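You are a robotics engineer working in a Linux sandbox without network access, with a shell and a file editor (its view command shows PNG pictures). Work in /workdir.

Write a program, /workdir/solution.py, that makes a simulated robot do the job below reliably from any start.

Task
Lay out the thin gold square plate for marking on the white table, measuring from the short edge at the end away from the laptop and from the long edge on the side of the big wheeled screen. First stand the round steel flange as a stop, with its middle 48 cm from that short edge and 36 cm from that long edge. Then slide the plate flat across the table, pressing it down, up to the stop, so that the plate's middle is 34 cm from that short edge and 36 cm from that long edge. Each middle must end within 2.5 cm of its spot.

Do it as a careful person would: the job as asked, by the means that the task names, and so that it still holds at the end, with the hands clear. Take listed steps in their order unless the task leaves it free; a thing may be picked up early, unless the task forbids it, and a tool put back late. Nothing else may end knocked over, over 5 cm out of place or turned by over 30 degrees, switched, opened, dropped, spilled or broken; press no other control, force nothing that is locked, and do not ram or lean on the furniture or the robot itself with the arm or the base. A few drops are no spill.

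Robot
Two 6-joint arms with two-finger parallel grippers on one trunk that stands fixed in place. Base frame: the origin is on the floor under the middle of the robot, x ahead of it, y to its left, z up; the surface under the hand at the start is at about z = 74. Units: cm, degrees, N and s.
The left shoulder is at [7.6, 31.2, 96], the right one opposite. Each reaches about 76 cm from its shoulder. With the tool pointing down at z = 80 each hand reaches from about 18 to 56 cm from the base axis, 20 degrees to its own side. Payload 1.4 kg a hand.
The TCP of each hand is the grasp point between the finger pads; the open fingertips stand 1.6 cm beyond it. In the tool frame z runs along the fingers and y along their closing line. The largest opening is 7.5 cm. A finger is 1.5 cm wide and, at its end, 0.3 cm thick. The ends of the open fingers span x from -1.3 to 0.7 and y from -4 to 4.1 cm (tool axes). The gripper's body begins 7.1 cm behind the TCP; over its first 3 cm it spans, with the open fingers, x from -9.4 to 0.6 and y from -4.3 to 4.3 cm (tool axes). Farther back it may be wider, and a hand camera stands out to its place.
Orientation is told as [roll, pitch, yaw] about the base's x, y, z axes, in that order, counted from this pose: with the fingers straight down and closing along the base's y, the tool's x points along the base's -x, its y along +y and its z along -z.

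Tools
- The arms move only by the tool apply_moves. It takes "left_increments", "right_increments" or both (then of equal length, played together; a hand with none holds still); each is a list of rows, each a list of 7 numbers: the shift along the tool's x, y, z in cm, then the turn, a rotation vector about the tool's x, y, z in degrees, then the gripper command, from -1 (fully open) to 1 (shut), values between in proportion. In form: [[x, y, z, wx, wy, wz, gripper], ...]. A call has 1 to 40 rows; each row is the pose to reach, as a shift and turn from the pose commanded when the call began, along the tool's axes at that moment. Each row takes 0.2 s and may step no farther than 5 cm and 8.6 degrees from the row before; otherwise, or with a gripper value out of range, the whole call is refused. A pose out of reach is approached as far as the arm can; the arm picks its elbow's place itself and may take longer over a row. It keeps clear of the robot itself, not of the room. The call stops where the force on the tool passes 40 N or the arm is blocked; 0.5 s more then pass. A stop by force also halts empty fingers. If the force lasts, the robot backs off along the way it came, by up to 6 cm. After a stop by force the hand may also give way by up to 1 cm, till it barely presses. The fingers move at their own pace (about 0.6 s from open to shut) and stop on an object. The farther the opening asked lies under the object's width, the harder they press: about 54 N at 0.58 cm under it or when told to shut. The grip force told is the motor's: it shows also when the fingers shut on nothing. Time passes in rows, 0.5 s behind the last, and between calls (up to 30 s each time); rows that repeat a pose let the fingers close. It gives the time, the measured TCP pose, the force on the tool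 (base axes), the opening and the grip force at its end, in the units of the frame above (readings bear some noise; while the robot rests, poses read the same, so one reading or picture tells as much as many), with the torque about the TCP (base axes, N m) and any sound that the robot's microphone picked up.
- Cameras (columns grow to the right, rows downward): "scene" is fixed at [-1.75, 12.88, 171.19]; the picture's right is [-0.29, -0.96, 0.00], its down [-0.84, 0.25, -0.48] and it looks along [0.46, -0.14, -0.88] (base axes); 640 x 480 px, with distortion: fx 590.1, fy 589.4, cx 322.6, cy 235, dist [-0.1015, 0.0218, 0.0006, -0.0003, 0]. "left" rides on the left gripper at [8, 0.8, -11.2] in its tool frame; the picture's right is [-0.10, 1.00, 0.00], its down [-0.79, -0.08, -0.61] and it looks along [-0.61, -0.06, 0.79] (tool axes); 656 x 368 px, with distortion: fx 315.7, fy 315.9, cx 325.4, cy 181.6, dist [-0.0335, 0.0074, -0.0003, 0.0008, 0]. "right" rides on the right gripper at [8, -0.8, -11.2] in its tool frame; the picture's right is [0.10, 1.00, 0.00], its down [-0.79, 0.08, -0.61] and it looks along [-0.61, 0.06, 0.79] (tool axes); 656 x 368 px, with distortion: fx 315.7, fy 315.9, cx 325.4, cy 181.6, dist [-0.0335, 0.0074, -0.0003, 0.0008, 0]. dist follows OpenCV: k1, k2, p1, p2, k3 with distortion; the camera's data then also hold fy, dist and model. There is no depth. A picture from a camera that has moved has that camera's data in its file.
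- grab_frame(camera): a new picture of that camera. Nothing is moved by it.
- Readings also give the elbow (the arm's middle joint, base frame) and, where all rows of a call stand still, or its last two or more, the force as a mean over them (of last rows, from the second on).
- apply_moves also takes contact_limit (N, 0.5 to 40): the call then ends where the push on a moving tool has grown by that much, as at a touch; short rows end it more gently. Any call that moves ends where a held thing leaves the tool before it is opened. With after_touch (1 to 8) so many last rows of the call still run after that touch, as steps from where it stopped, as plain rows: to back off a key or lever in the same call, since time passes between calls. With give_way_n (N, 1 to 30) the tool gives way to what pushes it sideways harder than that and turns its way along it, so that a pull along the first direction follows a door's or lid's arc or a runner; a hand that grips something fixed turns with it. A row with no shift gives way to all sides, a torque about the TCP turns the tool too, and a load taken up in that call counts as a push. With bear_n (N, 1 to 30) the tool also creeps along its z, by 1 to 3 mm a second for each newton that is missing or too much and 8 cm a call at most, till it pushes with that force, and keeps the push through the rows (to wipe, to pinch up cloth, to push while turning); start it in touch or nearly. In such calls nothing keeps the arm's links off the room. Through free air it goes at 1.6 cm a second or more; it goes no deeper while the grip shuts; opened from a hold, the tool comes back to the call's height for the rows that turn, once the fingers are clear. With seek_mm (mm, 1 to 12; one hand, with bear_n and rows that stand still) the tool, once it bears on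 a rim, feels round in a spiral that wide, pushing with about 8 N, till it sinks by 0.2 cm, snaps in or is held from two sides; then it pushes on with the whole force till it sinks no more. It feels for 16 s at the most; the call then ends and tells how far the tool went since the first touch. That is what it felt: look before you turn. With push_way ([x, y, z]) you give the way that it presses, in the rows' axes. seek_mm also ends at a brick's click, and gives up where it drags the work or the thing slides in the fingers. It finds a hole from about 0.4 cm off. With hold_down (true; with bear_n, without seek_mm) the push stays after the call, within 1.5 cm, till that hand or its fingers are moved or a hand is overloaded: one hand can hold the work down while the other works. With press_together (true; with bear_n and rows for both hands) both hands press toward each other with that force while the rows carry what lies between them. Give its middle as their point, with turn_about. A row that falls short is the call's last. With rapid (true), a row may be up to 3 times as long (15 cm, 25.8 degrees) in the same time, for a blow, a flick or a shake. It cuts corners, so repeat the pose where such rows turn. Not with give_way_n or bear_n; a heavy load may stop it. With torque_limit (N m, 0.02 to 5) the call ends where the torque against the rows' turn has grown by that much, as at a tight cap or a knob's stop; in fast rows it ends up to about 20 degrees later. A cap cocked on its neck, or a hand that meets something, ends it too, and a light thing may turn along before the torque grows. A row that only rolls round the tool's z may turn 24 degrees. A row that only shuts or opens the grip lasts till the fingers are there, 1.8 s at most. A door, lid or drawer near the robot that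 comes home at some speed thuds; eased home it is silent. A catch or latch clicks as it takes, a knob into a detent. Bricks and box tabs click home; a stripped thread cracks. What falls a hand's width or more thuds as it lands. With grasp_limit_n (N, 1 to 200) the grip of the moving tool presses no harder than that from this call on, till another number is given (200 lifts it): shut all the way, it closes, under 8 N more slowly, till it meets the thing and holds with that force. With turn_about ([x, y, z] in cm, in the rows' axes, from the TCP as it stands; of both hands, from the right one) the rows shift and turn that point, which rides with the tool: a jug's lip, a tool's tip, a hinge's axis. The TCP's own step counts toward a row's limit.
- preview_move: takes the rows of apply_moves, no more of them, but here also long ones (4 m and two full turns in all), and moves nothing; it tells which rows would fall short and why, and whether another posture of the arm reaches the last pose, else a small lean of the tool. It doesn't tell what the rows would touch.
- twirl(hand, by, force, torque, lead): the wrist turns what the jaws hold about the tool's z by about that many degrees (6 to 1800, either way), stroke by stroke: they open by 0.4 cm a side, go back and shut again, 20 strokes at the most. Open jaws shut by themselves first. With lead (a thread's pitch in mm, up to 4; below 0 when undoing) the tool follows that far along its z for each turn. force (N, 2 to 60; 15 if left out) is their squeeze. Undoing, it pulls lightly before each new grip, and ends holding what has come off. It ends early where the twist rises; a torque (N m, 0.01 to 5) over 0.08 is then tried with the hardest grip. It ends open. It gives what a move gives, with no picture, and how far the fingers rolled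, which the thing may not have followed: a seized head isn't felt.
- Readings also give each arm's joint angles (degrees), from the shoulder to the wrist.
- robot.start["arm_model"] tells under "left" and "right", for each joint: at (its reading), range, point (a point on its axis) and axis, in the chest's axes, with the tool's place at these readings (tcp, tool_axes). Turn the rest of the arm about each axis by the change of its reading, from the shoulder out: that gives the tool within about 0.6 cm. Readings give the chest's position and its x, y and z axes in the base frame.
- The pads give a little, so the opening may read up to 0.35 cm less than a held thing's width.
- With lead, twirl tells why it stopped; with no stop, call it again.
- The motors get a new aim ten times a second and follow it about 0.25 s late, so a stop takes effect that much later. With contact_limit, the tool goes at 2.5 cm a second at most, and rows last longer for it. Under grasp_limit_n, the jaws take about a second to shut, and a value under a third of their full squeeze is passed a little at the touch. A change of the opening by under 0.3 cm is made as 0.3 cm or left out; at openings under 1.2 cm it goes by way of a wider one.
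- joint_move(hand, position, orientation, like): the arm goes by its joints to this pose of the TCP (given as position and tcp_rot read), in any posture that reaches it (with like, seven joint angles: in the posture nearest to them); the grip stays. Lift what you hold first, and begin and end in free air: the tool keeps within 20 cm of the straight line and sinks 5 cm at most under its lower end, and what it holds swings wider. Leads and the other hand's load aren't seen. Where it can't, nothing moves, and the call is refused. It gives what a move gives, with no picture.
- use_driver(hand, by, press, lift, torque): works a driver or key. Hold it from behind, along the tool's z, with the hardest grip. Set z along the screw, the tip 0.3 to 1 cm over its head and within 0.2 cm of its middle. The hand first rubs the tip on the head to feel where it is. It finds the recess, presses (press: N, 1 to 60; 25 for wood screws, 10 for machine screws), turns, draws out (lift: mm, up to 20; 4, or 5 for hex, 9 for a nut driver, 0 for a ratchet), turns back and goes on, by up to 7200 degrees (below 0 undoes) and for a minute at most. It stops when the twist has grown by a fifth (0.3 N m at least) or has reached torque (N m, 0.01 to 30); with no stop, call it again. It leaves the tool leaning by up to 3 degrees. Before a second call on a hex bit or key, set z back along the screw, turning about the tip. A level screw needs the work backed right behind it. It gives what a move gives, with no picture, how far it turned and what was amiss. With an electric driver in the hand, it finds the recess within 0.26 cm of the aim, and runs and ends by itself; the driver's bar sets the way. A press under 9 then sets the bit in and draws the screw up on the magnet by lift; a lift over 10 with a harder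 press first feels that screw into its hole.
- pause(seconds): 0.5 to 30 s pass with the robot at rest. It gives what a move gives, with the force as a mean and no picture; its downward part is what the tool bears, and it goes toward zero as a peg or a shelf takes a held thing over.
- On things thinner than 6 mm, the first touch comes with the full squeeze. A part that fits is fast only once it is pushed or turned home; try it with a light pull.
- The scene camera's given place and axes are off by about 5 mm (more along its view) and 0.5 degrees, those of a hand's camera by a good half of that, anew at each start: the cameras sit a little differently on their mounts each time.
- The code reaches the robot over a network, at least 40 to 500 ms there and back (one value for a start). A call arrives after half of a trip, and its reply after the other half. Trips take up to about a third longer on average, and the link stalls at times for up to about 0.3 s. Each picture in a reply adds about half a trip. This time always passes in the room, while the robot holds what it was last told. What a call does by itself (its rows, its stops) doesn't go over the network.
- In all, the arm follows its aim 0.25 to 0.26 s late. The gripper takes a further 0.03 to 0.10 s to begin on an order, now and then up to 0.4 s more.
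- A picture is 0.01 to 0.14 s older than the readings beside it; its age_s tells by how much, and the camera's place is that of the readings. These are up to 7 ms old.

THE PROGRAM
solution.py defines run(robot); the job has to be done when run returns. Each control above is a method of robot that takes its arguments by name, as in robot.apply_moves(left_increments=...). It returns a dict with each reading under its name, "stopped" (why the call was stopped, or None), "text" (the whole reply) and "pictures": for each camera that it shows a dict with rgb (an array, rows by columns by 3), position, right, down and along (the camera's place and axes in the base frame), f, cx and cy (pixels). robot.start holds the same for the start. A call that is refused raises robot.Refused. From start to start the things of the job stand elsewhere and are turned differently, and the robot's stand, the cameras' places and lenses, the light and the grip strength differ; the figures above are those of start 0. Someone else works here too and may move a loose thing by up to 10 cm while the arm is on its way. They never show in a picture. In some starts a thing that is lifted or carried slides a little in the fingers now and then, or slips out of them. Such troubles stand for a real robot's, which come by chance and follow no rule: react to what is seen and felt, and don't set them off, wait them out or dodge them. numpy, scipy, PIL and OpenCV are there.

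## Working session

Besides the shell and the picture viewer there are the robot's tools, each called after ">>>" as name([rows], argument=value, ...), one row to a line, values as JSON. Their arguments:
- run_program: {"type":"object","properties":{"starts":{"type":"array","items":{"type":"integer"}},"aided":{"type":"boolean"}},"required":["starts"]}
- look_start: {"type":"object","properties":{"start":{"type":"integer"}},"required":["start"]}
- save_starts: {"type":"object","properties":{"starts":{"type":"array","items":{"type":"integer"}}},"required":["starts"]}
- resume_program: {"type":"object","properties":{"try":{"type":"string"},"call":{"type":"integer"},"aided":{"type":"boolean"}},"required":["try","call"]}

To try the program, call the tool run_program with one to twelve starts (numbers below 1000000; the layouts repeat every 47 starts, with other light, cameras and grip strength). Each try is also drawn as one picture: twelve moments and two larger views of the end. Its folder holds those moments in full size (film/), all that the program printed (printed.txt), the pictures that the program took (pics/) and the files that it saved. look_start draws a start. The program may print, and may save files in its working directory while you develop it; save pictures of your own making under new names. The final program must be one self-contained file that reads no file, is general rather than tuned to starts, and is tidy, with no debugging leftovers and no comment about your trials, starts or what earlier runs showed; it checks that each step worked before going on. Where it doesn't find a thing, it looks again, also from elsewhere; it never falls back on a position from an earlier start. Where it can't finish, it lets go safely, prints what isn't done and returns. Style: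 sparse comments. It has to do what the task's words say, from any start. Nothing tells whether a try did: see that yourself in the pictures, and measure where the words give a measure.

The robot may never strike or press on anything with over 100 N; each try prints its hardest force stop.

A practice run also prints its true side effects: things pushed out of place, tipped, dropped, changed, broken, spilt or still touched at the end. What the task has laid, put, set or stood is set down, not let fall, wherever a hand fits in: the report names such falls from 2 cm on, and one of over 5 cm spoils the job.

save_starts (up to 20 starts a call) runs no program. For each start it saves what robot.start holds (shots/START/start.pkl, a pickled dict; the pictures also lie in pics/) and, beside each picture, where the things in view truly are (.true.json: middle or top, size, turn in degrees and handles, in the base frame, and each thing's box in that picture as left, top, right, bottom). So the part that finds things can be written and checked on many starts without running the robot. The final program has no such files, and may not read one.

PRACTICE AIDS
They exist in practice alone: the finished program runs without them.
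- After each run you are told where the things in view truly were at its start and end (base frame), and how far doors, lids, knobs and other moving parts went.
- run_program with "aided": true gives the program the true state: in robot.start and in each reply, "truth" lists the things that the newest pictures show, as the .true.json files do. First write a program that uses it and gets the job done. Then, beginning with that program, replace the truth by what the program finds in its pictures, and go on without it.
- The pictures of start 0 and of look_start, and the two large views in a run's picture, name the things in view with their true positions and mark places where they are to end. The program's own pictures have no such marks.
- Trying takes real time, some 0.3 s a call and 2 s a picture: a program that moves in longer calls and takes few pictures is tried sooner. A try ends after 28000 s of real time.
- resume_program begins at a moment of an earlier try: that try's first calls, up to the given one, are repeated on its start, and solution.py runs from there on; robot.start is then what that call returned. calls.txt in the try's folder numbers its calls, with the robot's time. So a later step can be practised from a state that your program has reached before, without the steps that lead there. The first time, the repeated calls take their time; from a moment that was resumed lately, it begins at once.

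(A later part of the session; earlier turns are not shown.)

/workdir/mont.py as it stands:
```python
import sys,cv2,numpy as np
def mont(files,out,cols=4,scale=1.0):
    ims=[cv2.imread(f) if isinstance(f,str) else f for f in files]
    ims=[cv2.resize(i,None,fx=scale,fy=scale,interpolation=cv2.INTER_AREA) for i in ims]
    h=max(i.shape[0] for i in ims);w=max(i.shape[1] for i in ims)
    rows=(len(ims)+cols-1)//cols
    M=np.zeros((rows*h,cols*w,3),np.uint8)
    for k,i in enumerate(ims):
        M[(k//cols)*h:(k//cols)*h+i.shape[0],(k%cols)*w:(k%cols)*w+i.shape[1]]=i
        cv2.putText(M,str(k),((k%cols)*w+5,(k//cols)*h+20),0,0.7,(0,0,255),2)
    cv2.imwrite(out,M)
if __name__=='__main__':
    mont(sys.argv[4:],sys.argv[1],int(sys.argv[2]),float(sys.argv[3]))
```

```bash
cd /workdir; cat > tab.py <<'E'
import pickle,json,glob,numpy as np,os
def truth(s):
    T={}
    for f in glob.glob(f'shots/{s}/pics/*.true.json'):
        for t in json.load(open(f))['things']: T[t['name']]=t
    return T
def load(s): return pickle.load(open(f'shots/{s}/start.pkl','rb'))
S=sorted(int(x) for x in os.listdir('shots'))
def tframe(tb):
    a=np.radians(tb['yaw']);u=-np.array([np.cos(a),np.sin(a)]);v=np.array([-u[1],u[0]])
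    c=np.array(tb['top'][:2])-(3+tb['size'][0]/2)*u-(3+tb['size'][1]/2)*v
    return c,u,v
if __name__=='__main__':
  for s in S:
    d=load(s);T=truth(s)
    f=T['steel flange'];p=T['build plate'];sc=d['pictures']['scene']
    if 'window table' not in T:
        print(s,'notable fl',f['centre'],'pl',p['centre'],p['yaw'],'cam',sc['position'].round(),round(sc['f']));continue
    tb=T['window table'];c,u,v=tframe(tb)
    def uv(p):p=np.array(p[:2])-c;return np.round([p@u,p@v]).astype(int)
    g=c+48*u+36*v
    print(s,tb['top'][2],round(np.degrees(np.arctan2(u[1],u[0]))),'cor',c.round().astype(int),'fl',np.round(f['centre'][:2]).astype(int),uv(f['centre']),'pl',np.round(p['centre'][:2]).astype(int),uv(p['centre']),(p['yaw']-tb['yaw']+180)%360-180,'gF',g.round().astype(int),'dL',np.hypot(*(g-[6,30])).round(1),'cam',sc['position'].round().astype(int),round(sc['f']),'' if (f['size'],p['size'],tb['size'])==([8,8,3.4],[20,22.5,1.6],[150,74]) else (f['size'],p['size'],tb['size']),*[k for k in T if k not in('steel flange','build plate','window table')])
E
python3 tab.py
cat > ortho.py <<'E'
from tab import *
import cv2
from mont import mont
def proj(p,P):
    R=np.array([p['right'],p['down'],p['along']]);q=(P-p['position'])@R.T
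    x=q[...,0]/q[...,2];y=q[...,1]/q[...,2];k1,k2,p1,p2,k3=p['dist'];r=x*x+y*y;g=1+k1*r+k2*r*r+k3*r**3
    return np.stack([p['f']*(x*g+2*p1*x*y+p2*(r+2*x*x))+p['cx'],p['fy']*(y*g+p1*(r+2*y*y)+2*p2*x*y)+p['cy']],-1)
if __name__=='__main__':
  ims=[]
  for s in [0,1,3,4,8,10,14,17]:
    d=load(s);T=truth(s)
    if 'window table' not in T: continue
    tb=T['window table'];c,u,v=tframe(tb)
    U,V=np.meshgrid(np.arange(90,-10,-.2),np.arange(90,-10,-.2),indexing='ij')
    P=np.dstack([c[0]+U*u[0]+V*v[0],c[1]+U*u[1]+V*v[1],U*0+tb['top'][2]])
    m=proj(d['pictures']['scene'],P).astype(np.float32)
    im=cv2.remap(d['pictures']['scene']['rgb'][...,::-1],m[...,0],m[...,1],1)
    cv2.rectangle(im,(50,-5),(450,450),(0,0,255),1)
    ims.append(im)
  mont(ims,'v/m1.png',4,0.9)
E
python3 ortho.py
```

```text
0 74.0 15 cor [ 26 -47] fl [56 19] [46 56] pl [34 -8] [18 36] 0.0 gF [63  0] dL 64.3 cam [ -2  13 171] 590 
1 73.7 22 cor [ 29 -41] fl [52 32] [48 59] pl [32 -1] [18 36] 0.0 gF [60 10] dL 57.8 cam [ 49   6 169] 542 
2 73.1 9 cor [ 20 -40] fl [57 26] [47 59] pl [33 -2] [18 35] 0.0 gF [62  4] dL 62.1 cam [  6  21 173] 590 
3 74.0 23 cor [ 38 -45] fl [59 26] [47 57] pl [40 -5] [18 36] 0.0 gF [68  7] dL 65.8 cam [  2  13 172] 590 
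4 73.6 11 cor [ 21 -47] fl [39 18] [31 61] pl [ 32 -10] [18 35] 0.0 gF [61 -3] dL 64.0 cam [ 88  14 232] 590 
5 notable fl [44.3, 22.3, 75.0] pl [33.5, 1.4, 74.1] -162.0 cam [ 48.  15. 164.] 453
6 notable fl [43.2, 24.3, 75.3] pl [26.3, 2.7, 74.4] -117.0 cam [ 61.   5. 165.] 471
7 74.1 18 cor [ 24 -38] fl [46 34] [43 61] pl [30  2] [18 36] 0.0 gF [59 11] dL 55.7 cam [ 35  39 166] 532 
8 73.4 12 cor [ 20 -45] fl [41 25] [35 65] pl [30 -7] [18 36] 0.0 gF [60  0] dL 61.7 cam [ 15   4 173] 408 
9 notable fl [43.8, 38.8, 75.2] pl [33.3, 6.3, 74.3] -157.0 cam [ 47.  29. 168.] 467
10 74.7 20 cor [ 31 -38] fl [47 37] [40 65] pl [30  7] [14 42] -59.0 gF [64 13] dL 60.7 cam [ 16  15 172] 375 
11 73.3 12 cor [ 22 -46] fl [39 18] [30 60] pl [32 -8] [18 36] 0.0 gF [62 -1] dL 63.7 cam [ 49  18 165] 535 
12 73.1 12 cor [ 28 -44] fl [46 20] [31 59] pl [38 -6] [18 35] 0.0 gF [67  1] dL 68.0 cam [ -1  22 169] 590 
13 73.3 20 cor [ 27 -39] fl [51 28] [46 55] pl [31  0] [18 35] 0.0 gF [59 11] dL 56.8 cam [ 45  14 174] 465 
14 74.0 21 cor [ 31 -37] fl [54 34] [47 58] pl [35  3] [18 36] 0.0 gF [63 14] dL 58.8 cam [ 46  48 170] 522 
15 74.2 17 cor [ 29 -41] fl [45 32] [36 65] pl [36 -3] [18 35] 0.0 gF [65  7] dL 63.1 cam [ 25  21 176] 590 
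16 74.4 12 cor [ 21 -48] fl [47  8] [37 49] pl [ 31 -10] [18 35] 0.0 gF [61 -3] dL 63.6 cam [ 14 -13 163] 480 
17 74.3 12 cor [ 27 -44] fl [48 24] [34 63] pl [37 -6] [18 36] 0.0 gF [66  1] dL 67.1 cam [ 63  36 196] 590 
18 73.4 13 cor [ 21 -38] fl [53 28] [45 57] pl [31  0] [18 35] 0.0 gF [60  8] dL 58.5 cam [ 27  45 169] 590 
19 74.3 17 cor [ 26 -41] fl [43 24] [35 58] pl [33 -3] [18 35] 0.0 gF [62  7] dL 60.2 cam [  8   6 164] 477 
20 74.4 10 cor [ 19 -47] fl [49 15] [41 56] pl [30 -9] [18 35] 0.0 gF [60 -3] dL 63.2 cam [ 18  28 176] 590 
21 73.2 9 cor [ 26 -45] fl [54 24] [39 64] pl [38 -7] [18 36] 0.0 gF [67 -2] dL 69.3 cam [  5  29 170] 590 
22 74.2 108 cor [100 -10] fl [29 15] [45 60] pl [60 -4] [18 36] 0.0 gF [51 25] dL 45.1 cam [ 36   0 177] 532  remote control computer mouse
23 74.8 17 cor [ 25 -42] fl [35 26] [29 62] pl [32 -3] [18 36] 0.0 gF [60  7] dL 59.3 cam [ 61  -8 201] 590 
24 74.3 17 cor [ 29 -43] fl [47 24] [37 59] pl [36 -4] [18 35] 0.0 gF [64  6] dL 63.1 cam [ 37  54 207] 590 
25 74.6 20 cor [ 32 -39] fl [49 24] [37 54] pl [37  0] [18 35] 0.0 gF [65 11] dL 61.8 cam [ 16   8 176] 534 
26 73.9 19 cor [ 28 -46] fl [45 28] [40 64] pl [33 -6] [18 36] 0.0 gF [62  4] dL 61.4 cam [ 45   3 206] 590 
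27 74.6 12 cor [ 25 -41] fl [52 28] [41 62] pl [35 -3] [18 36] 0.0 gF [64  4] dL 63.7 cam [ 22  37 174] 590 
28 74.5 13 cor [ 23 -45] fl [44 20] [35 59] pl [32 -6] [18 36] 0.0 gF [62  1] dL 62.9 cam [ 10  -1 174] 488 
29 74.4 14 cor [ 29 -44] fl [54 26] [41 62] pl [37  5] [20 46] 28.0 gF [67  2] dL 67.3 cam [ 14  37 172] 590 
30 74.9 17 cor [ 32 -47] fl [54 19] [41 57] pl [39 -8] [18 35] 0.0 gF [67  1] dL 67.8 cam [ 20  24 176] 590 
31 73.2 102 cor [ 98 -21] fl [26  5] [40 66] pl [ 59 -11] [18 36] 0.0 gF [53 19] dL 48.3 cam [ 20   9 175] 427  remote control computer mouse
47 74.9 15 cor [ 26 -47] fl [56 19] [46 56] pl [34 -8] [18 36] 0.0 gF [63  0] dL 64.4 cam [ 26   7 179] 467 
48 notable fl [51.8, 31.6, 75.1] pl [32.5, -1.4, 74.2] -158.0 cam [ 60.  27. 169.] 468
49 74.1 9 cor [ 20 -40] fl [57 26] [47 59] pl [33 -2] [18 35] 0.0 gF [62  4] dL 62.1 cam [ 21  34 175] 590 
50 74.3 23 cor [ 38 -45] fl [59 26] [47 57] pl [40 -5] [18 36] 0.0 gF [68  7] dL 65.8 cam [ 38  22 169] 551 
52 notable fl [44.3, 22.3, 75.2] pl [33.5, 1.4, 74.3] -162.0 cam [ 74.   4. 194.] 590
53 74.8 20 cor [ 28 -46] fl [43 24] [38 61] pl [26  3] [15 47] 43.0 gF [61  4] dL 61.2 cam [ 14  20 175] 590 
54 74.4 18 cor [ 24 -38] fl [46 34] [43 61] pl [30  2] [18 36] 0.0 gF [59 11] dL 55.7 cam [ -6  42 206] 590 
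58 73.2 12 cor [ 22 -46] fl [39 18] [30 60] pl [32 -8] [18 36] 0.0 gF [62 -1] dL 63.7 cam [  7   6 165] 508 
```

View /workdir/v/m1.png

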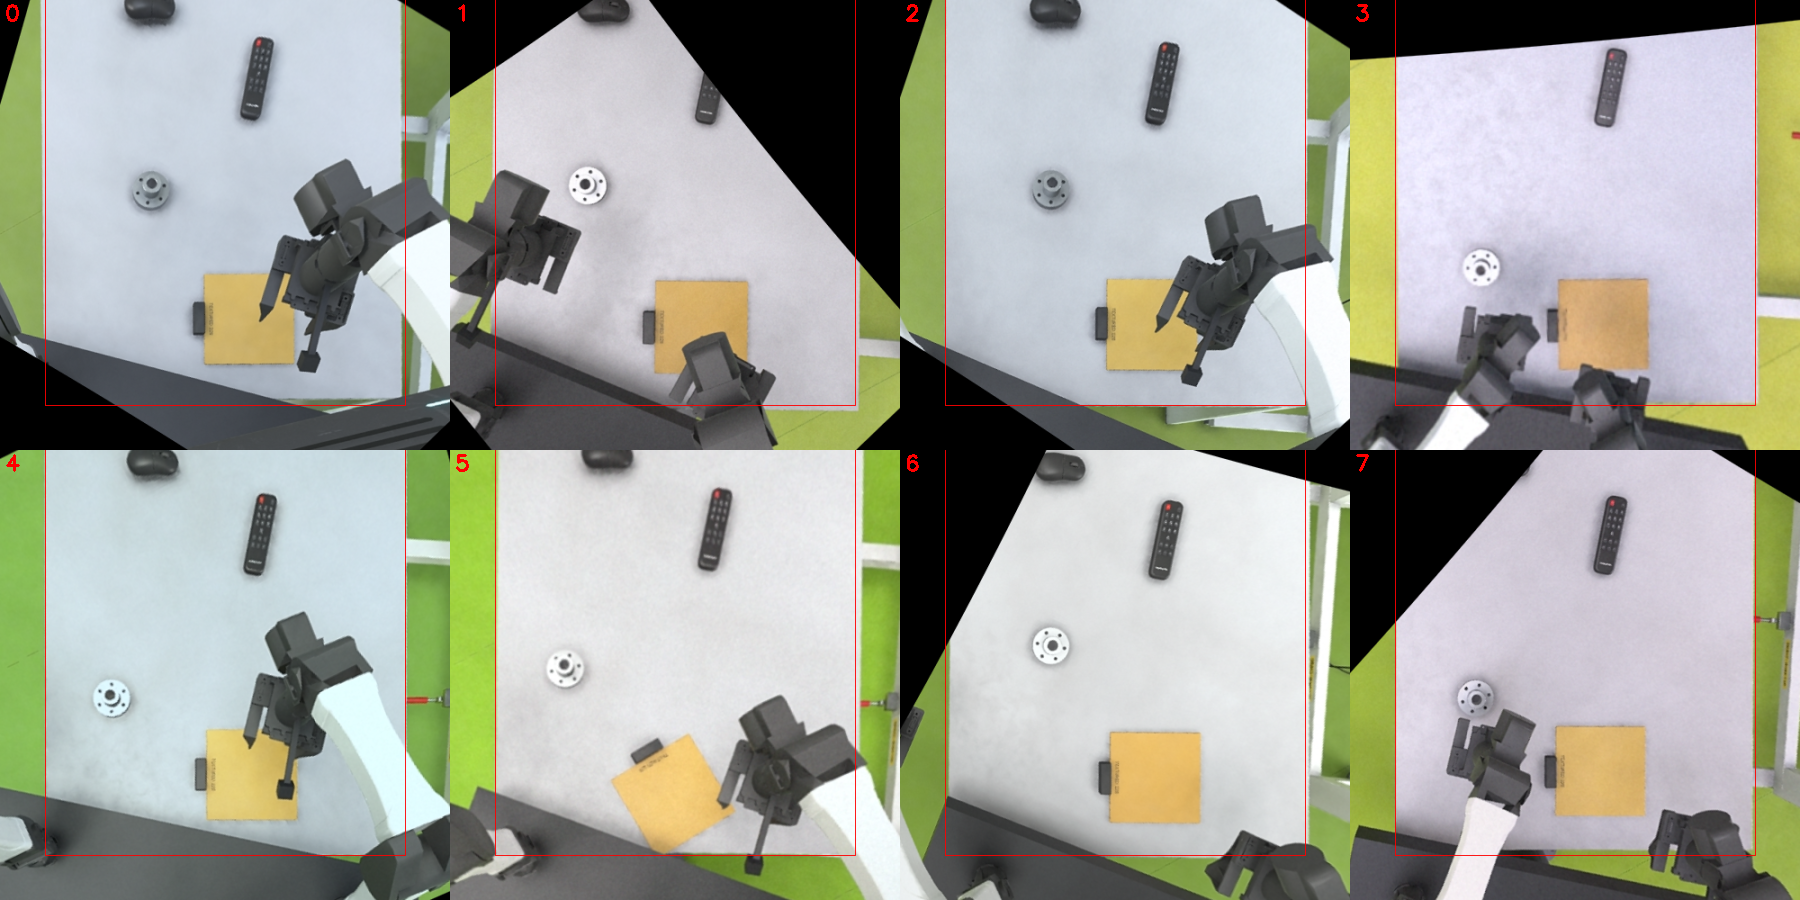

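>>> save_starts(starts=[32,33,34,35,36,37,38,39,40,41,42,43,44,45,46,69,78,116,125,56])

```text
shots/32: start.pkl, pics/000_scene.true.json, pics/000_right.true.json, pics/000_left.true.json
shots/33: start.pkl, pics/000_scene.true.json, pics/000_right.true.json, pics/000_left.true.json
shots/34: start.pkl, pics/000_scene.true.json, pics/000_right.true.json, pics/000_left.true.json
shots/35: start.pkl, pics/000_scene.true.json, pics/000_right.true.json, pics/000_left.true.json
shots/36: start.pkl, pics/000_scene.true.json, pics/000_right.true.json, pics/000_left.true.json
shots/37: start.pkl, pics/000_scene.true.json, pics/000_right.true.json, pics/000_left.true.json
shots/38: start.pkl, pics/000_scene.true.json, pics/000_right.true.json, pics/000_left.true.json
shots/39: start.pkl, pics/000_scene.true.json, pics/000_right.true.json, pics/000_left.true.json
shots/40: start.pkl, pics/000_scene.true.json, pics/000_right.true.json, pics/000_left.true.json
shots/41: start.pkl, pics/000_scene.true.json, pics/000_right.true.json, pics/000_left.true.json
shots/42: start.pkl, pics/000_scene.true.json, pics/000_right.true.json, pics/000_left.true.json
shots/43: start.pkl, pics/000_scene.true.json, pics/000_right.true.json, pics/000_left.true.json
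shots/44: start.pkl, pics/000_scene.true.json, pics/000_right.true.json, pics/000_left.true.json
shots/45: start.pkl, pics/000_scene.true.json, pics/000_right.true.json, pics/000_left.true.json
shots/46: start.pkl, pics/000_scene.true.json, pics/000_right.true.json, pics/000_left.true.json
shots/69: start.pkl, pics/000_scene.true.json, pics/000_right.true.json, pics/000_left.true.json
shots/78: start.pkl, pics/000_scene.true.json, pics/000_right.true.json, pics/000_left.true.json
shots/116: start.pkl, pics/000_scene.true.json, pics/000_right.true.json, pics/000_left.true.json
shots/125: start.pkl, pics/000_scene.true.json, pics/000_right.true.json, pics/000_left.true.json
shots/56: start.pkl, pics/000_scene.true.json, pics/000_right.true.json, pics/000_left.true.json
```

```bash
cd /workdir; python3 tab.py | awk '($1>=32 && $1<=46)||$1>58||$1==56'; python3 mont.py v/m1.png 3 0.85 $(for i in 22 31 69 78; do echo shots/$i/pics/000_scene.png shots/$i/pics/000_left.png shots/$i/pics/000_right.png; done)
```

```text
32 73.3 14 cor [ 24 -44] fl [55 23] [46 57] pl [33 -4] [18 36] 0.0 gF [62  3] dL 62.6 cam [ 11  28 173] 590 
33 73.4 10 cor [ 23 -45] fl [42 22] [30 63] pl [35 -7] [18 35] 0.0 gF [64 -1] dL 66.3 cam [ 59  11 165] 486 
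34 73.3 100 cor [101 -28] fl [36  3] [41 58] pl [ 63 -16] [18 35] 0.0 gF [57 13] dL 53.6 cam [ 57 -10 175] 431 
35 73.4 19 cor [ 30 -44] fl [47 27] [39 61] pl [35 -5] [18 35] 0.0 gF [63  6] dL 62.2 cam [ 50  35 163] 479 
36 74.9 18 cor [ 30 -43] fl [45 32] [37 66] pl [33  5] [17 45] -53.0 gF [65  6] dL 63.7 cam [ 23  10 178] 384 
37 73.4 11 cor [ 22 -49] fl [42 19] [33 62] pl [ 33 -11] [18 35] 0.0 gF [63 -4] dL 66.0 cam [ 21  14 178] 484 
38 73.3 17 cor [ 24 -43] fl [47 25] [42 58] pl [30 -4] [18 36] 0.0 gF [59  5] dL 58.6 cam [ 44  16 173] 442 
39 73.4 16 cor [ 32 -47] fl [54 18] [40 57] pl [32  0] [13 45] 115.0 gF [68  0] dL 68.8 cam [ 13   4 172] 406 
40 75.0 12 cor [ 22 -49] fl [44 23] [37 65] pl [ 32 -10] [18 36] 0.0 gF [61 -4] dL 64.8 cam [ 45  16 170] 447 
41 73.8 10 cor [ 22 -43] fl [43 20] [32 59] pl [33 -5] [18 36] 0.0 gF [63  1] dL 64.1 cam [ 61  31 196] 590 
42 73.5 21 cor [ 35 -39] fl [52 31] [42 59] pl [38  0] [18 35] 0.0 gF [66 12] dL 63.2 cam [ 20  38 172] 590 
43 74.4 13 cor [ 23 -46] fl [46 16] [36 54] pl [33 -7] [18 35] 0.0 gF [62  0] dL 63.5 cam [ 21  13 176] 437 
44 notable fl [52.3, 22.5, 75.6] pl [39.4, -11.8, 74.7] -167.0 cam [ 62. -10. 169.] 524
45 74.7 10 cor [ 18 -46] fl [46 20] [38 60] pl [30 -8] [18 35] 0.0 gF [59 -2] dL 62.3 cam [ 57  -1 166] 487 
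46 74.7 20 cor [ 33 -39] fl [49 20] [35 49] pl [37  1] [18 36] 0.0 gF [65 12] dL 62.3 cam [ 21   3 165] 434 
56 74.3 23 cor [ 31 -33] fl [44 39] [40 61] pl [33  6] [18 36] 0.0 gF [61 18] dL 56.1 cam [ 40  48 169] 509 
69 73.2 108 cor [100 -10] fl [29 15] [45 60] pl [60 -4] [18 36] 0.0 gF [51 25] dL 45.1 cam [ 67   1 173] 393  remote control computer mouse
78 74.3 102 cor [105 -21] fl [33  4] [40 66] pl [ 66 -11] [18 36] 0.0 gF [60 18] dL 55.2 cam [ 49   3 179] 538  computer mouse remote control
116 74.3 108 cor [100 -10] fl [29 15] [45 60] pl [60 -4] [18 36] 0.0 gF [51 25] dL 45.1 cam [ 57   7 176] 395  remote control computer mouse
125 73.8 102 cor [105 -21] fl [33  4] [40 66] pl [ 66 -11] [18 36] 0.0 gF [60 18] dL 55.2 cam [ 52   0 178] 411  computer mouse remote control
```

View /workdir/v/m1.png

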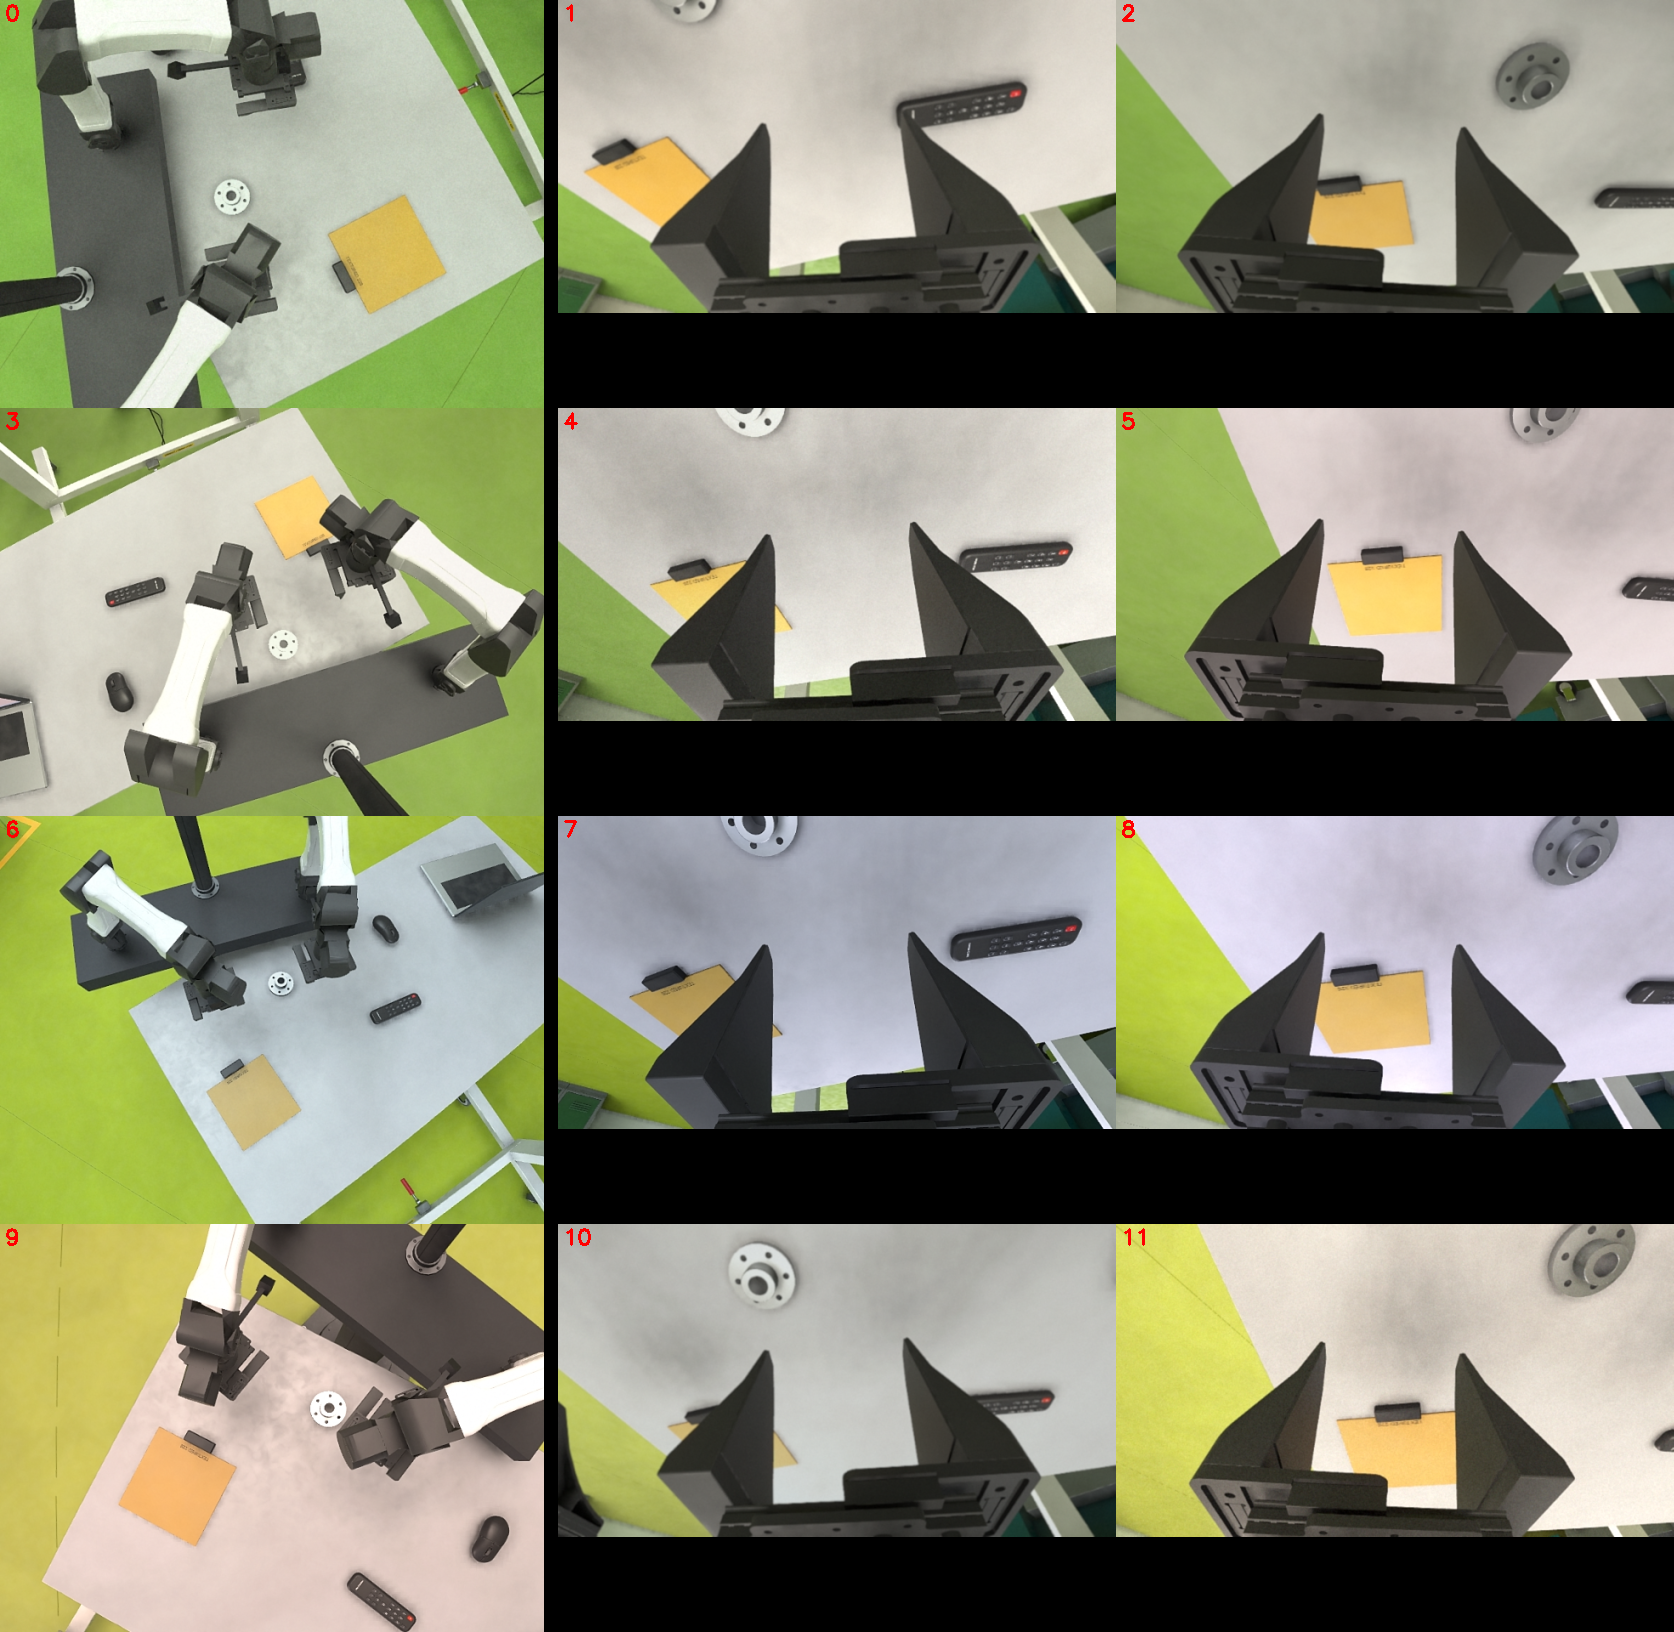

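```bash
cd /workdir; cat > kin.py <<'E'
import numpy as np
from scipy.spatial.transform import Rotation as Rot
DOWN = np.diag([-1.0, 1.0, -1.0])
def rv(v):
    v=np.asarray(v,float);a=np.linalg.norm(v)
    if a<1e-12: return np.eye(3)
    k=v/a;K=np.array([[0,-k[2],k[1]],[k[2],0,-k[0]],[-k[1],k[0],0]])
    return np.eye(3)+np.sin(a)*K+(1-np.cos(a))*K@K
def attitude(heading,lean):
    return rv([0,0,np.radians(heading)])@rv([0,-np.radians(lean),0])@DOWN
class Chain:
    def __init__(s,m,chest):
        k=[i for i,r in enumerate(m['range']) if r[1]>r[0]];s.k=k
        s.at=np.radians(m['at'])[k];s.rng=np.radians(m['range'])[k];s.pt=np.array(m['point'])[k]+chest;s.ax=np.array(m['axis'])[k]
        s.tcp=np.array(m['tcp'])+chest;s.R=np.array(m['tool_axes']).T
    def fk(s,q):
        R=np.eye(3);t=np.zeros(3);P=[];A=[]
        for p,a,d in zip(s.pt,s.ax,q-s.at):
            P.append(R@p+t);A.append(R@a);r=rv(a*d);t=t+R@(p-r@p);R=R@r
        return R@s.tcp+t,R@s.R,np.array(P),np.array(A)
    def ik(s,p,R,q=None,margin=3):
        q=s.at.copy() if q is None else q.copy();m=np.radians(margin)
        for _ in range(60):
            t,r,P,A=s.fk(q);e=np.r_[p-t,20*Rot.from_matrix(R@r.T).as_rotvec()]
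            if np.linalg.norm(e)<0.05: return q
            J=np.r_[np.cross(A,t-P).T,20*A.T]
            d=np.linalg.solve(J.T@J+0.3*np.eye(6),J.T@e);q=np.clip(q+d*min(1,0.4/abs(d).max()),s.rng[:,0]+m,s.rng[:,1]-m)
if __name__=='__main__':
    from tab import load
    d=load(0);c=Chain(d['arm_model']['left'],np.array(d['chest position']))
    d1=load(1);print(c.fk(np.radians(d1['left_joint angles'])[c.k])[:2],d1['left_position'],d1['left_tcp_rot'])
    for lean in [0,10,20,30,35,40,45,50,55,60]:
        ok=[(r,c.ik(np.array([6+r,30,76.3]),attitude(0,lean))) for r in np.arange(10,80,.5)]
        ok=[o for o in ok if o[1] is not None]
        print(lean,ok[0][0],np.degrees(ok[0][1]).round(),ok[-1][0],np.degrees(ok[-1][1]).round(), np.degrees(ok[-5][1]).round())
E
python3 kin.py
python3 - <<'E'
import cv2,json
from mont import mont
ims=[]
for s,c in [(78,'left'),(78,'right'),(22,'right'),(6,'left'),(5,'right'),(11,'right'),(0,'scene'),(18,'scene'),(4,'scene'),(10,'scene'),(12,'scene'),(69,'scene')]:
    t=[x for x in json.load(open(f'shots/{s}/pics/000_{c}.true.json'))['things'] if x['name']=='steel flange'][0]['box']
    im=cv2.imread(f'shots/{s}/pics/000_{c}.png');w=int(max(t[2]-t[0],t[3]-t[1])*1.4)
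    ims.append(cv2.resize(cv2.getRectSubPix(im,(w,w),((t[0]+t[2])/2,(t[1]+t[3])/2)),(240,240),interpolation=cv2.INTER_CUBIC))
mont(ims,'v/m1.png',6)
E
```

```text
(array([35.06058947, 28.03634841, 97.71915883]), array([[-1.00001281e+00,  3.38754835e-05, -1.45711667e-03],
       [ 4.76756736e-05,  9.99957646e-01,  5.25708765e-03],
       [ 1.41068141e-03,  5.24729621e-03, -9.99946528e-01]])) [35.07, 28.02, 97.74] [0.3, 0.0, 0.0]
0 10.0 [ -0.   0. 164.  15.  90.  -0.] 49.0 [-0. 82. 20. 78. 90. -0.] [-0. 69. 46. 65. 90. -0.]
10 10.5 [  0. -11. 172.   9.  90.  -0.] 53.0 [-0. 79. 25. 66. 90. -0.] [-0. 68. 48. 54. 90. -0.]
20 15.0 [ -0.  -9. 172.  -3.  90.  -0.] 57.5 [-0. 82. 19. 58. 90. -0.] [-0. 69. 46. 45. 90. -0.]
30 19.5 [ -0.  -2. 172. -20.  90.  -0.] 61.5 [-0. 81. 24. 44. 90. -0.] [-0. 70. 48. 33. 90. -0.]
35 22.0 [ -0.   4. 171. -30.  90.  -0.] 63.5 [-0. 82. 25. 38. 90. -0.] [-0. 71. 48. 27. 90. -0.]
40 24.0 [ -0.   9. 171. -40.  90.  -0.] 65.5 [-0. 83. 24. 33. 90. -0.] [-0. 72. 47. 21. 90. -0.]
45 26.0 [ -0.  16. 171. -52.  90.  -0.] 67.5 [-0. 88. 17. 30. 90. -0.] [-0. 74. 46. 15. 90. -0.]
50 27.5 [ -0.  23. 172. -64.  90.  -0.] 69.0 [-0. 86. 24. 20. 90. -0.] [-0. 75. 47.  8. 90. -0.]
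55 29.0 [ -0.  31. 171. -77.  90.  -0.] 70.5 [-0. 87. 25. 13. 90. -0.] [-0. 76. 48.  1. 90. -0.]
60 32.0 [  0.  38. 167. -85.  90.   0.] 72.0 [-0. 91. 21.  8. 90. -0.] [-0. 79. 46. -5. 90. -0.]
```

View /workdir/v/m1.png

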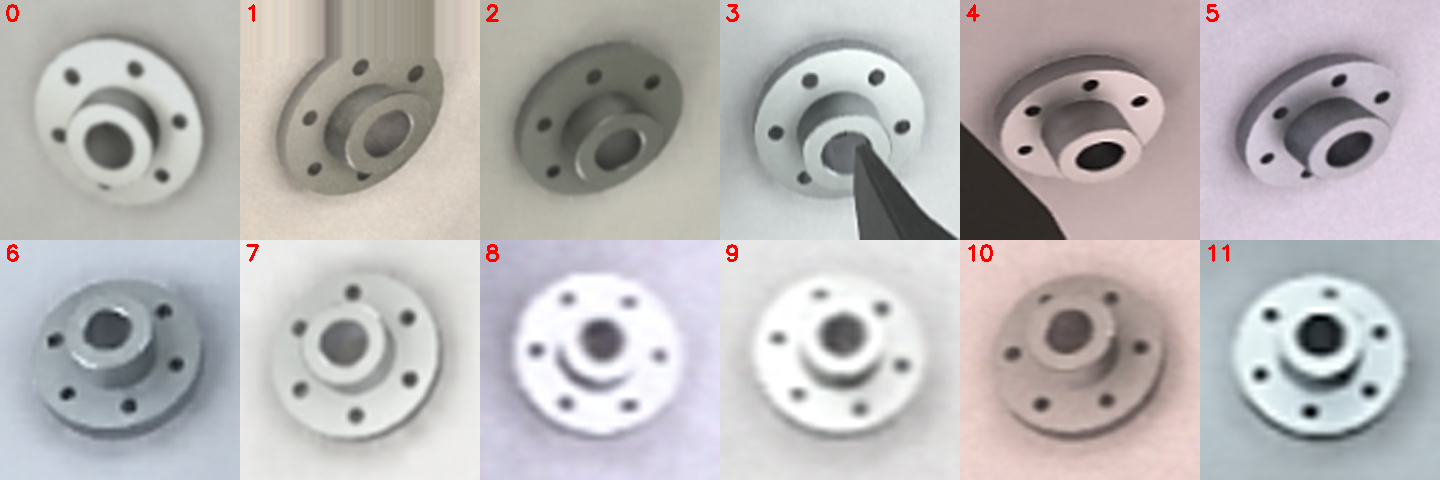

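```bash
cd /workdir; sed '/^if __name__/,$d' kin.py > base.py; cat >> base.py <<'E'
import pickle
class Arm:
    def __init__(s,robot,name):
        s.robot=robot;s.name=name;s.r=robot.start;s.grip=-1.0
        s.chain=Chain(robot.start['arm_model'][name],np.array(robot.start['chest position']));s.base=s.chain.pt[0][:2]
    @property
    def p(s): return np.array(s.r[s.name+'_position'])
    @property
    def R(s): return Rot.from_euler('xyz',s.r[s.name+'_tcp_rot'],degrees=True).as_matrix()@DOWN
    def head(s,p): d=np.array(p[:2])-s.base;return np.degrees(np.arctan2(d[1],d[0]))
    def rows(s,p,R,step=3,turn=6,hold=0):
        d=s.R.T@(np.array(p)-s.p);w=np.degrees(Rot.from_matrix(s.R.T@R).as_rotvec())
        n=int(max(1,np.ceil(np.linalg.norm(d)/step),np.ceil(np.linalg.norm(w)/turn)))
        rows=[[*map(float,d*k/n),*map(float,w*k/n),s.grip] for k in range(1,n+1)]
        return rows+rows[-1:]*hold
    def go(s,p,R,step=3,turn=6,hold=0,tag='',full=False,**kw):
        s.r=s.robot.apply_moves(**{s.name+'_increments':s.rows(p,R,step,turn,hold)},**kw)
        n=s.name
        print(tag,n,'t',s.r['time'],'p',s.p,'err',(s.p-p).round(2),np.degrees(Rot.from_matrix(s.R@R.T).as_rotvec()).round(1),'F',s.r[n+'_wrist_force'],'gap',s.r[n+'_finger_gap'],s.r['stopped'],list(s.r['pictures']))
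        if full: print(s.r['text'],list(s.r))
        return s.r
def tr(r,name): return [t for t in r['truth'] if t['name']==name][0]
def show(r): print('   ',[(t['name'],t['centre'],t['yaw'],t['tilt']) for t in r.get('truth',[]) if 'centre' in t])
def tframe(tb):
    a=np.radians(tb['yaw']);u=-np.array([np.cos(a),np.sin(a)]);v=np.array([-u[1],u[0]])
    return np.array(tb['top'][:2])-78*u-40*v,u,v
E
cat base.py - > solution.py <<'E'
def run(robot):
    L=Arm(robot,'left');Rr=Arm(robot,'right');st=robot.start
    tb=tr(st,'window table');c,u,v=tframe(tb);z=tb['top'][2]
    f=np.array(tr(st,'steel flange')['centre'][:2]);pl=np.array(tr(st,'build plate')['centre'][:2])
    g=c+48*u+36*v
    def snap(*cams):
        for k in cams: r=robot.grab_frame(camera=k)
        show(r)
    Rr.go([25,-45,102],attitude(0,0),tag='park',full=True)
    lean=42
    R=attitude(L.head(f),lean)
    print(robot.preview_move(left_increments=L.rows([*f,z+12],R))['text'])
    L.go([*f,z+12],R,tag='above');L.go([*f,z+12],R,tag='above');snap('left','scene')
    L.go([*f,z+6.5],R,step=1.5,tag='above2');snap('left','scene')
    L.go([*f,z+3.2],R,step=1,tag='down');L.go([*f,z+3.2],R,step=1,tag='down');snap('left','scene')
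    L.grip=1;L.go(L.p,L.R,hold=3,tag='shut',full=True);snap('left','scene')
    L.go([*f,z+6],R,step=1,tag='lift');L.go([*f,z+6],R,step=1,tag='lift');snap('left','scene')
    R=attitude(L.head(g),lean)
    L.go([*g,z+6],R,step=1.5,tag='carry');L.go([*g,z+6],R,step=1.5,tag='carry');snap('left','scene')
    for h in [5,4.5,4,3.5,3,2.5]:
        L.go([*g,z+h],R,step=.5,hold=2,tag=f'lower {h}');snap('left')
    L.grip=-1;L.go(L.p,L.R,hold=3,tag='open');snap('left','scene')
    L.go([*(g-4*u),z+12],R,step=1.5,tag='up');snap('left','scene')
    L.go([30,45,100],attitude(10,10),tag='park')
    pl=pl-1.25*v;gp=c+33*u+35*v
    R=attitude(Rr.head(gp),20)
    Rr.go([*pl,z+10],R,tag='above');Rr.go([*pl,z+4],R,step=1.5,tag='above');snap('right','scene')
    Rr.go([*pl,z-1],R,step=.4,tag='touch',contact_limit=6,full=True);snap('right','scene')
    pw=[float(x) for x in Rr.R.T@[0,0,-1]]
    Rr.go(Rr.p,Rr.R,hold=5,tag='bear',bear_n=8,push_way=pw,full=True);snap('right')
    for k in (0.5,1):
        Rr.go([*(pl+(gp-pl)*k),Rr.p[2]],R,step=.6,tag='slide',bear_n=8,push_way=pw);snap('right','scene')
    Rr.go(Rr.p+[0,0,10],R,tag='up');snap('right','scene')
E
```

```text
(no output)
```

>>> run_program(starts=[0], aided=true)

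```text
start 0: the program ran to its end; ended at 86 s after 61 calls; force stops 0; side effects: none; picture: runs/005_start0/film.png
truly, at the start (base frame, cm): steel flange middle [56.1, 19.3, 75.6], turned -59.0 degrees; window table top [91.1, 12.1, 74.0], turned -165.0 degrees; build plate middle [34.2, -7.8, 74.7], turned -165.0 degrees
truly, at the end (base frame, cm): steel flange middle [54.2, 19.5, 75.6], turned -58.0 degrees; window table top [91.1, 12.1, 74.0], turned -165.0 degrees; build plate middle [48.1, -3.0, 74.7], turned -165.0 degrees; remote control middle [85.6, 2.8, 74.8], turned -86.0 degrees
', 'stopped in row 8 (right hand)', 'truth', 'pictures']
    [('steel flange', [54.2, 19.5, 75.6], -58.0, 0), ('build plate', [34.2, -7.8, 74.7], -165.0, 0)]
bear right t 72.1 p [34.86 -8.79 75.95] err [ 0.07 -0.12 -0.06] [ 0.   0.1 -0.2] F [-3.2, -2.1, 9.1] gap 7.49 None []
time: 72.1
left_position: [29.55, 44.5, 100.83]
left_tcp_rot: [-0.1, -10.6, 10.4]
left_wrist_force: [0.5, -0.3, -1.0]
left_mean force: [-0.09, -0.14, -0.07]
left_wrist_torque: [0.0, -0.02, 0.02]
left_finger_gap: 7.45
left_gripper_force: 0.0
left_joint angles: [-30.7, 1.2, 0.0, 96.0, 72.9, 86.3, -20.0]
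left_elbow: [8.21, 31.31, 122.41]
right_position: [34.86, -8.79, 75.95]
right_tcp_rot: [0.1, -20.8, 30.6]
right_wrist_force: [-3.2, -2.1, 9.1]
right_mean force: [-3.46, -2.97, 7.38]
right_wrist_torque: [0.19, 0.21, 0.03]
right_finger_gap: 7.49
right_gripper_force: 0.0
right_joint angles: [36.6, 29.3, 0.0, 123.6, 6.5, 92.0, 5.6]
right_elbow: [18.0, -21.08, 119.0]
right joints allow a turn about the tool's z of: [110.0, -130.0]
chest position: [-0.02, 0.0, 96.0]
chest axes: [[1.0, 0.0, 0.0001], [0.0, 1.0, 0.0], [-0.0001, 0.0, 1.0]] ['stopped', 'text', 'time', 'left_position', 'left_tcp_rot', 'left_wrist_force', 'left_mean force', 'left_wrist_torque', 'left_finger_gap', 'left_gripper_force', 'left_joint angles', 'left_elbow', 'right_position', 'right_tcp_rot', 'right_wrist_force', 'right_mean force', 'right_wrist_torque', 'right_finger_gap', 'right_gripper_force', 'right_joint angles', 'right_elbow', "right joints allow a turn about the tool's z of", 'chest position', 'chest axes', 'truth', 'pictures']
    [('steel flange', [54.2, 19.5, 75.6], -58.0, 0), ('build plate', [34.2, -7.8, 74.7], -165.0, 0)]
slide right t 76.2 p [41.81 -6.   75.94] err [ 0.08  0.69 -0.01] [ 0.9 -1.   0.4] F [-5.2, -2.9, 8.5] gap 7.49 None []
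    [('steel flange', [54.2, 19.5, 75.6], -58.0, 0), ('build plate', [41.0, -4.9, 74.7], -165.0, 0), ('remote control', [85.6, 2.8, 74.8], -86.0, 0)]
slide right t 81.1 p [49.07 -4.13 75.91] err [ 0.14  0.25 -0.03] [ 0.7 -0.5  0.1] F [-9.9, -4.1, 10.4] gap 7.49 None []
    [('steel flange', [54.2, 19.5, 75.6], -58.0, 0), ('build plate', [48.1, -3.0, 74.7], -165.0, 0), ('remote control', [85.6, 2.8, 74.8], -86.0, 0)]
up right t 84.2 p [48.61 -4.86 82.27] err [-0.46 -0.73 -3.64] [-2.4  2.8 -0.3] F [-2.9, -1.2, -2.6] gap 7.5 None []
    [('steel flange', [54.2, 19.5, 75.6], -58.0, 0), ('build plate', [48.1, -3.0, 74.7], -165.0, 0), ('remote control', [85.6, 2.8, 74.8], -86.0, 0)]
```

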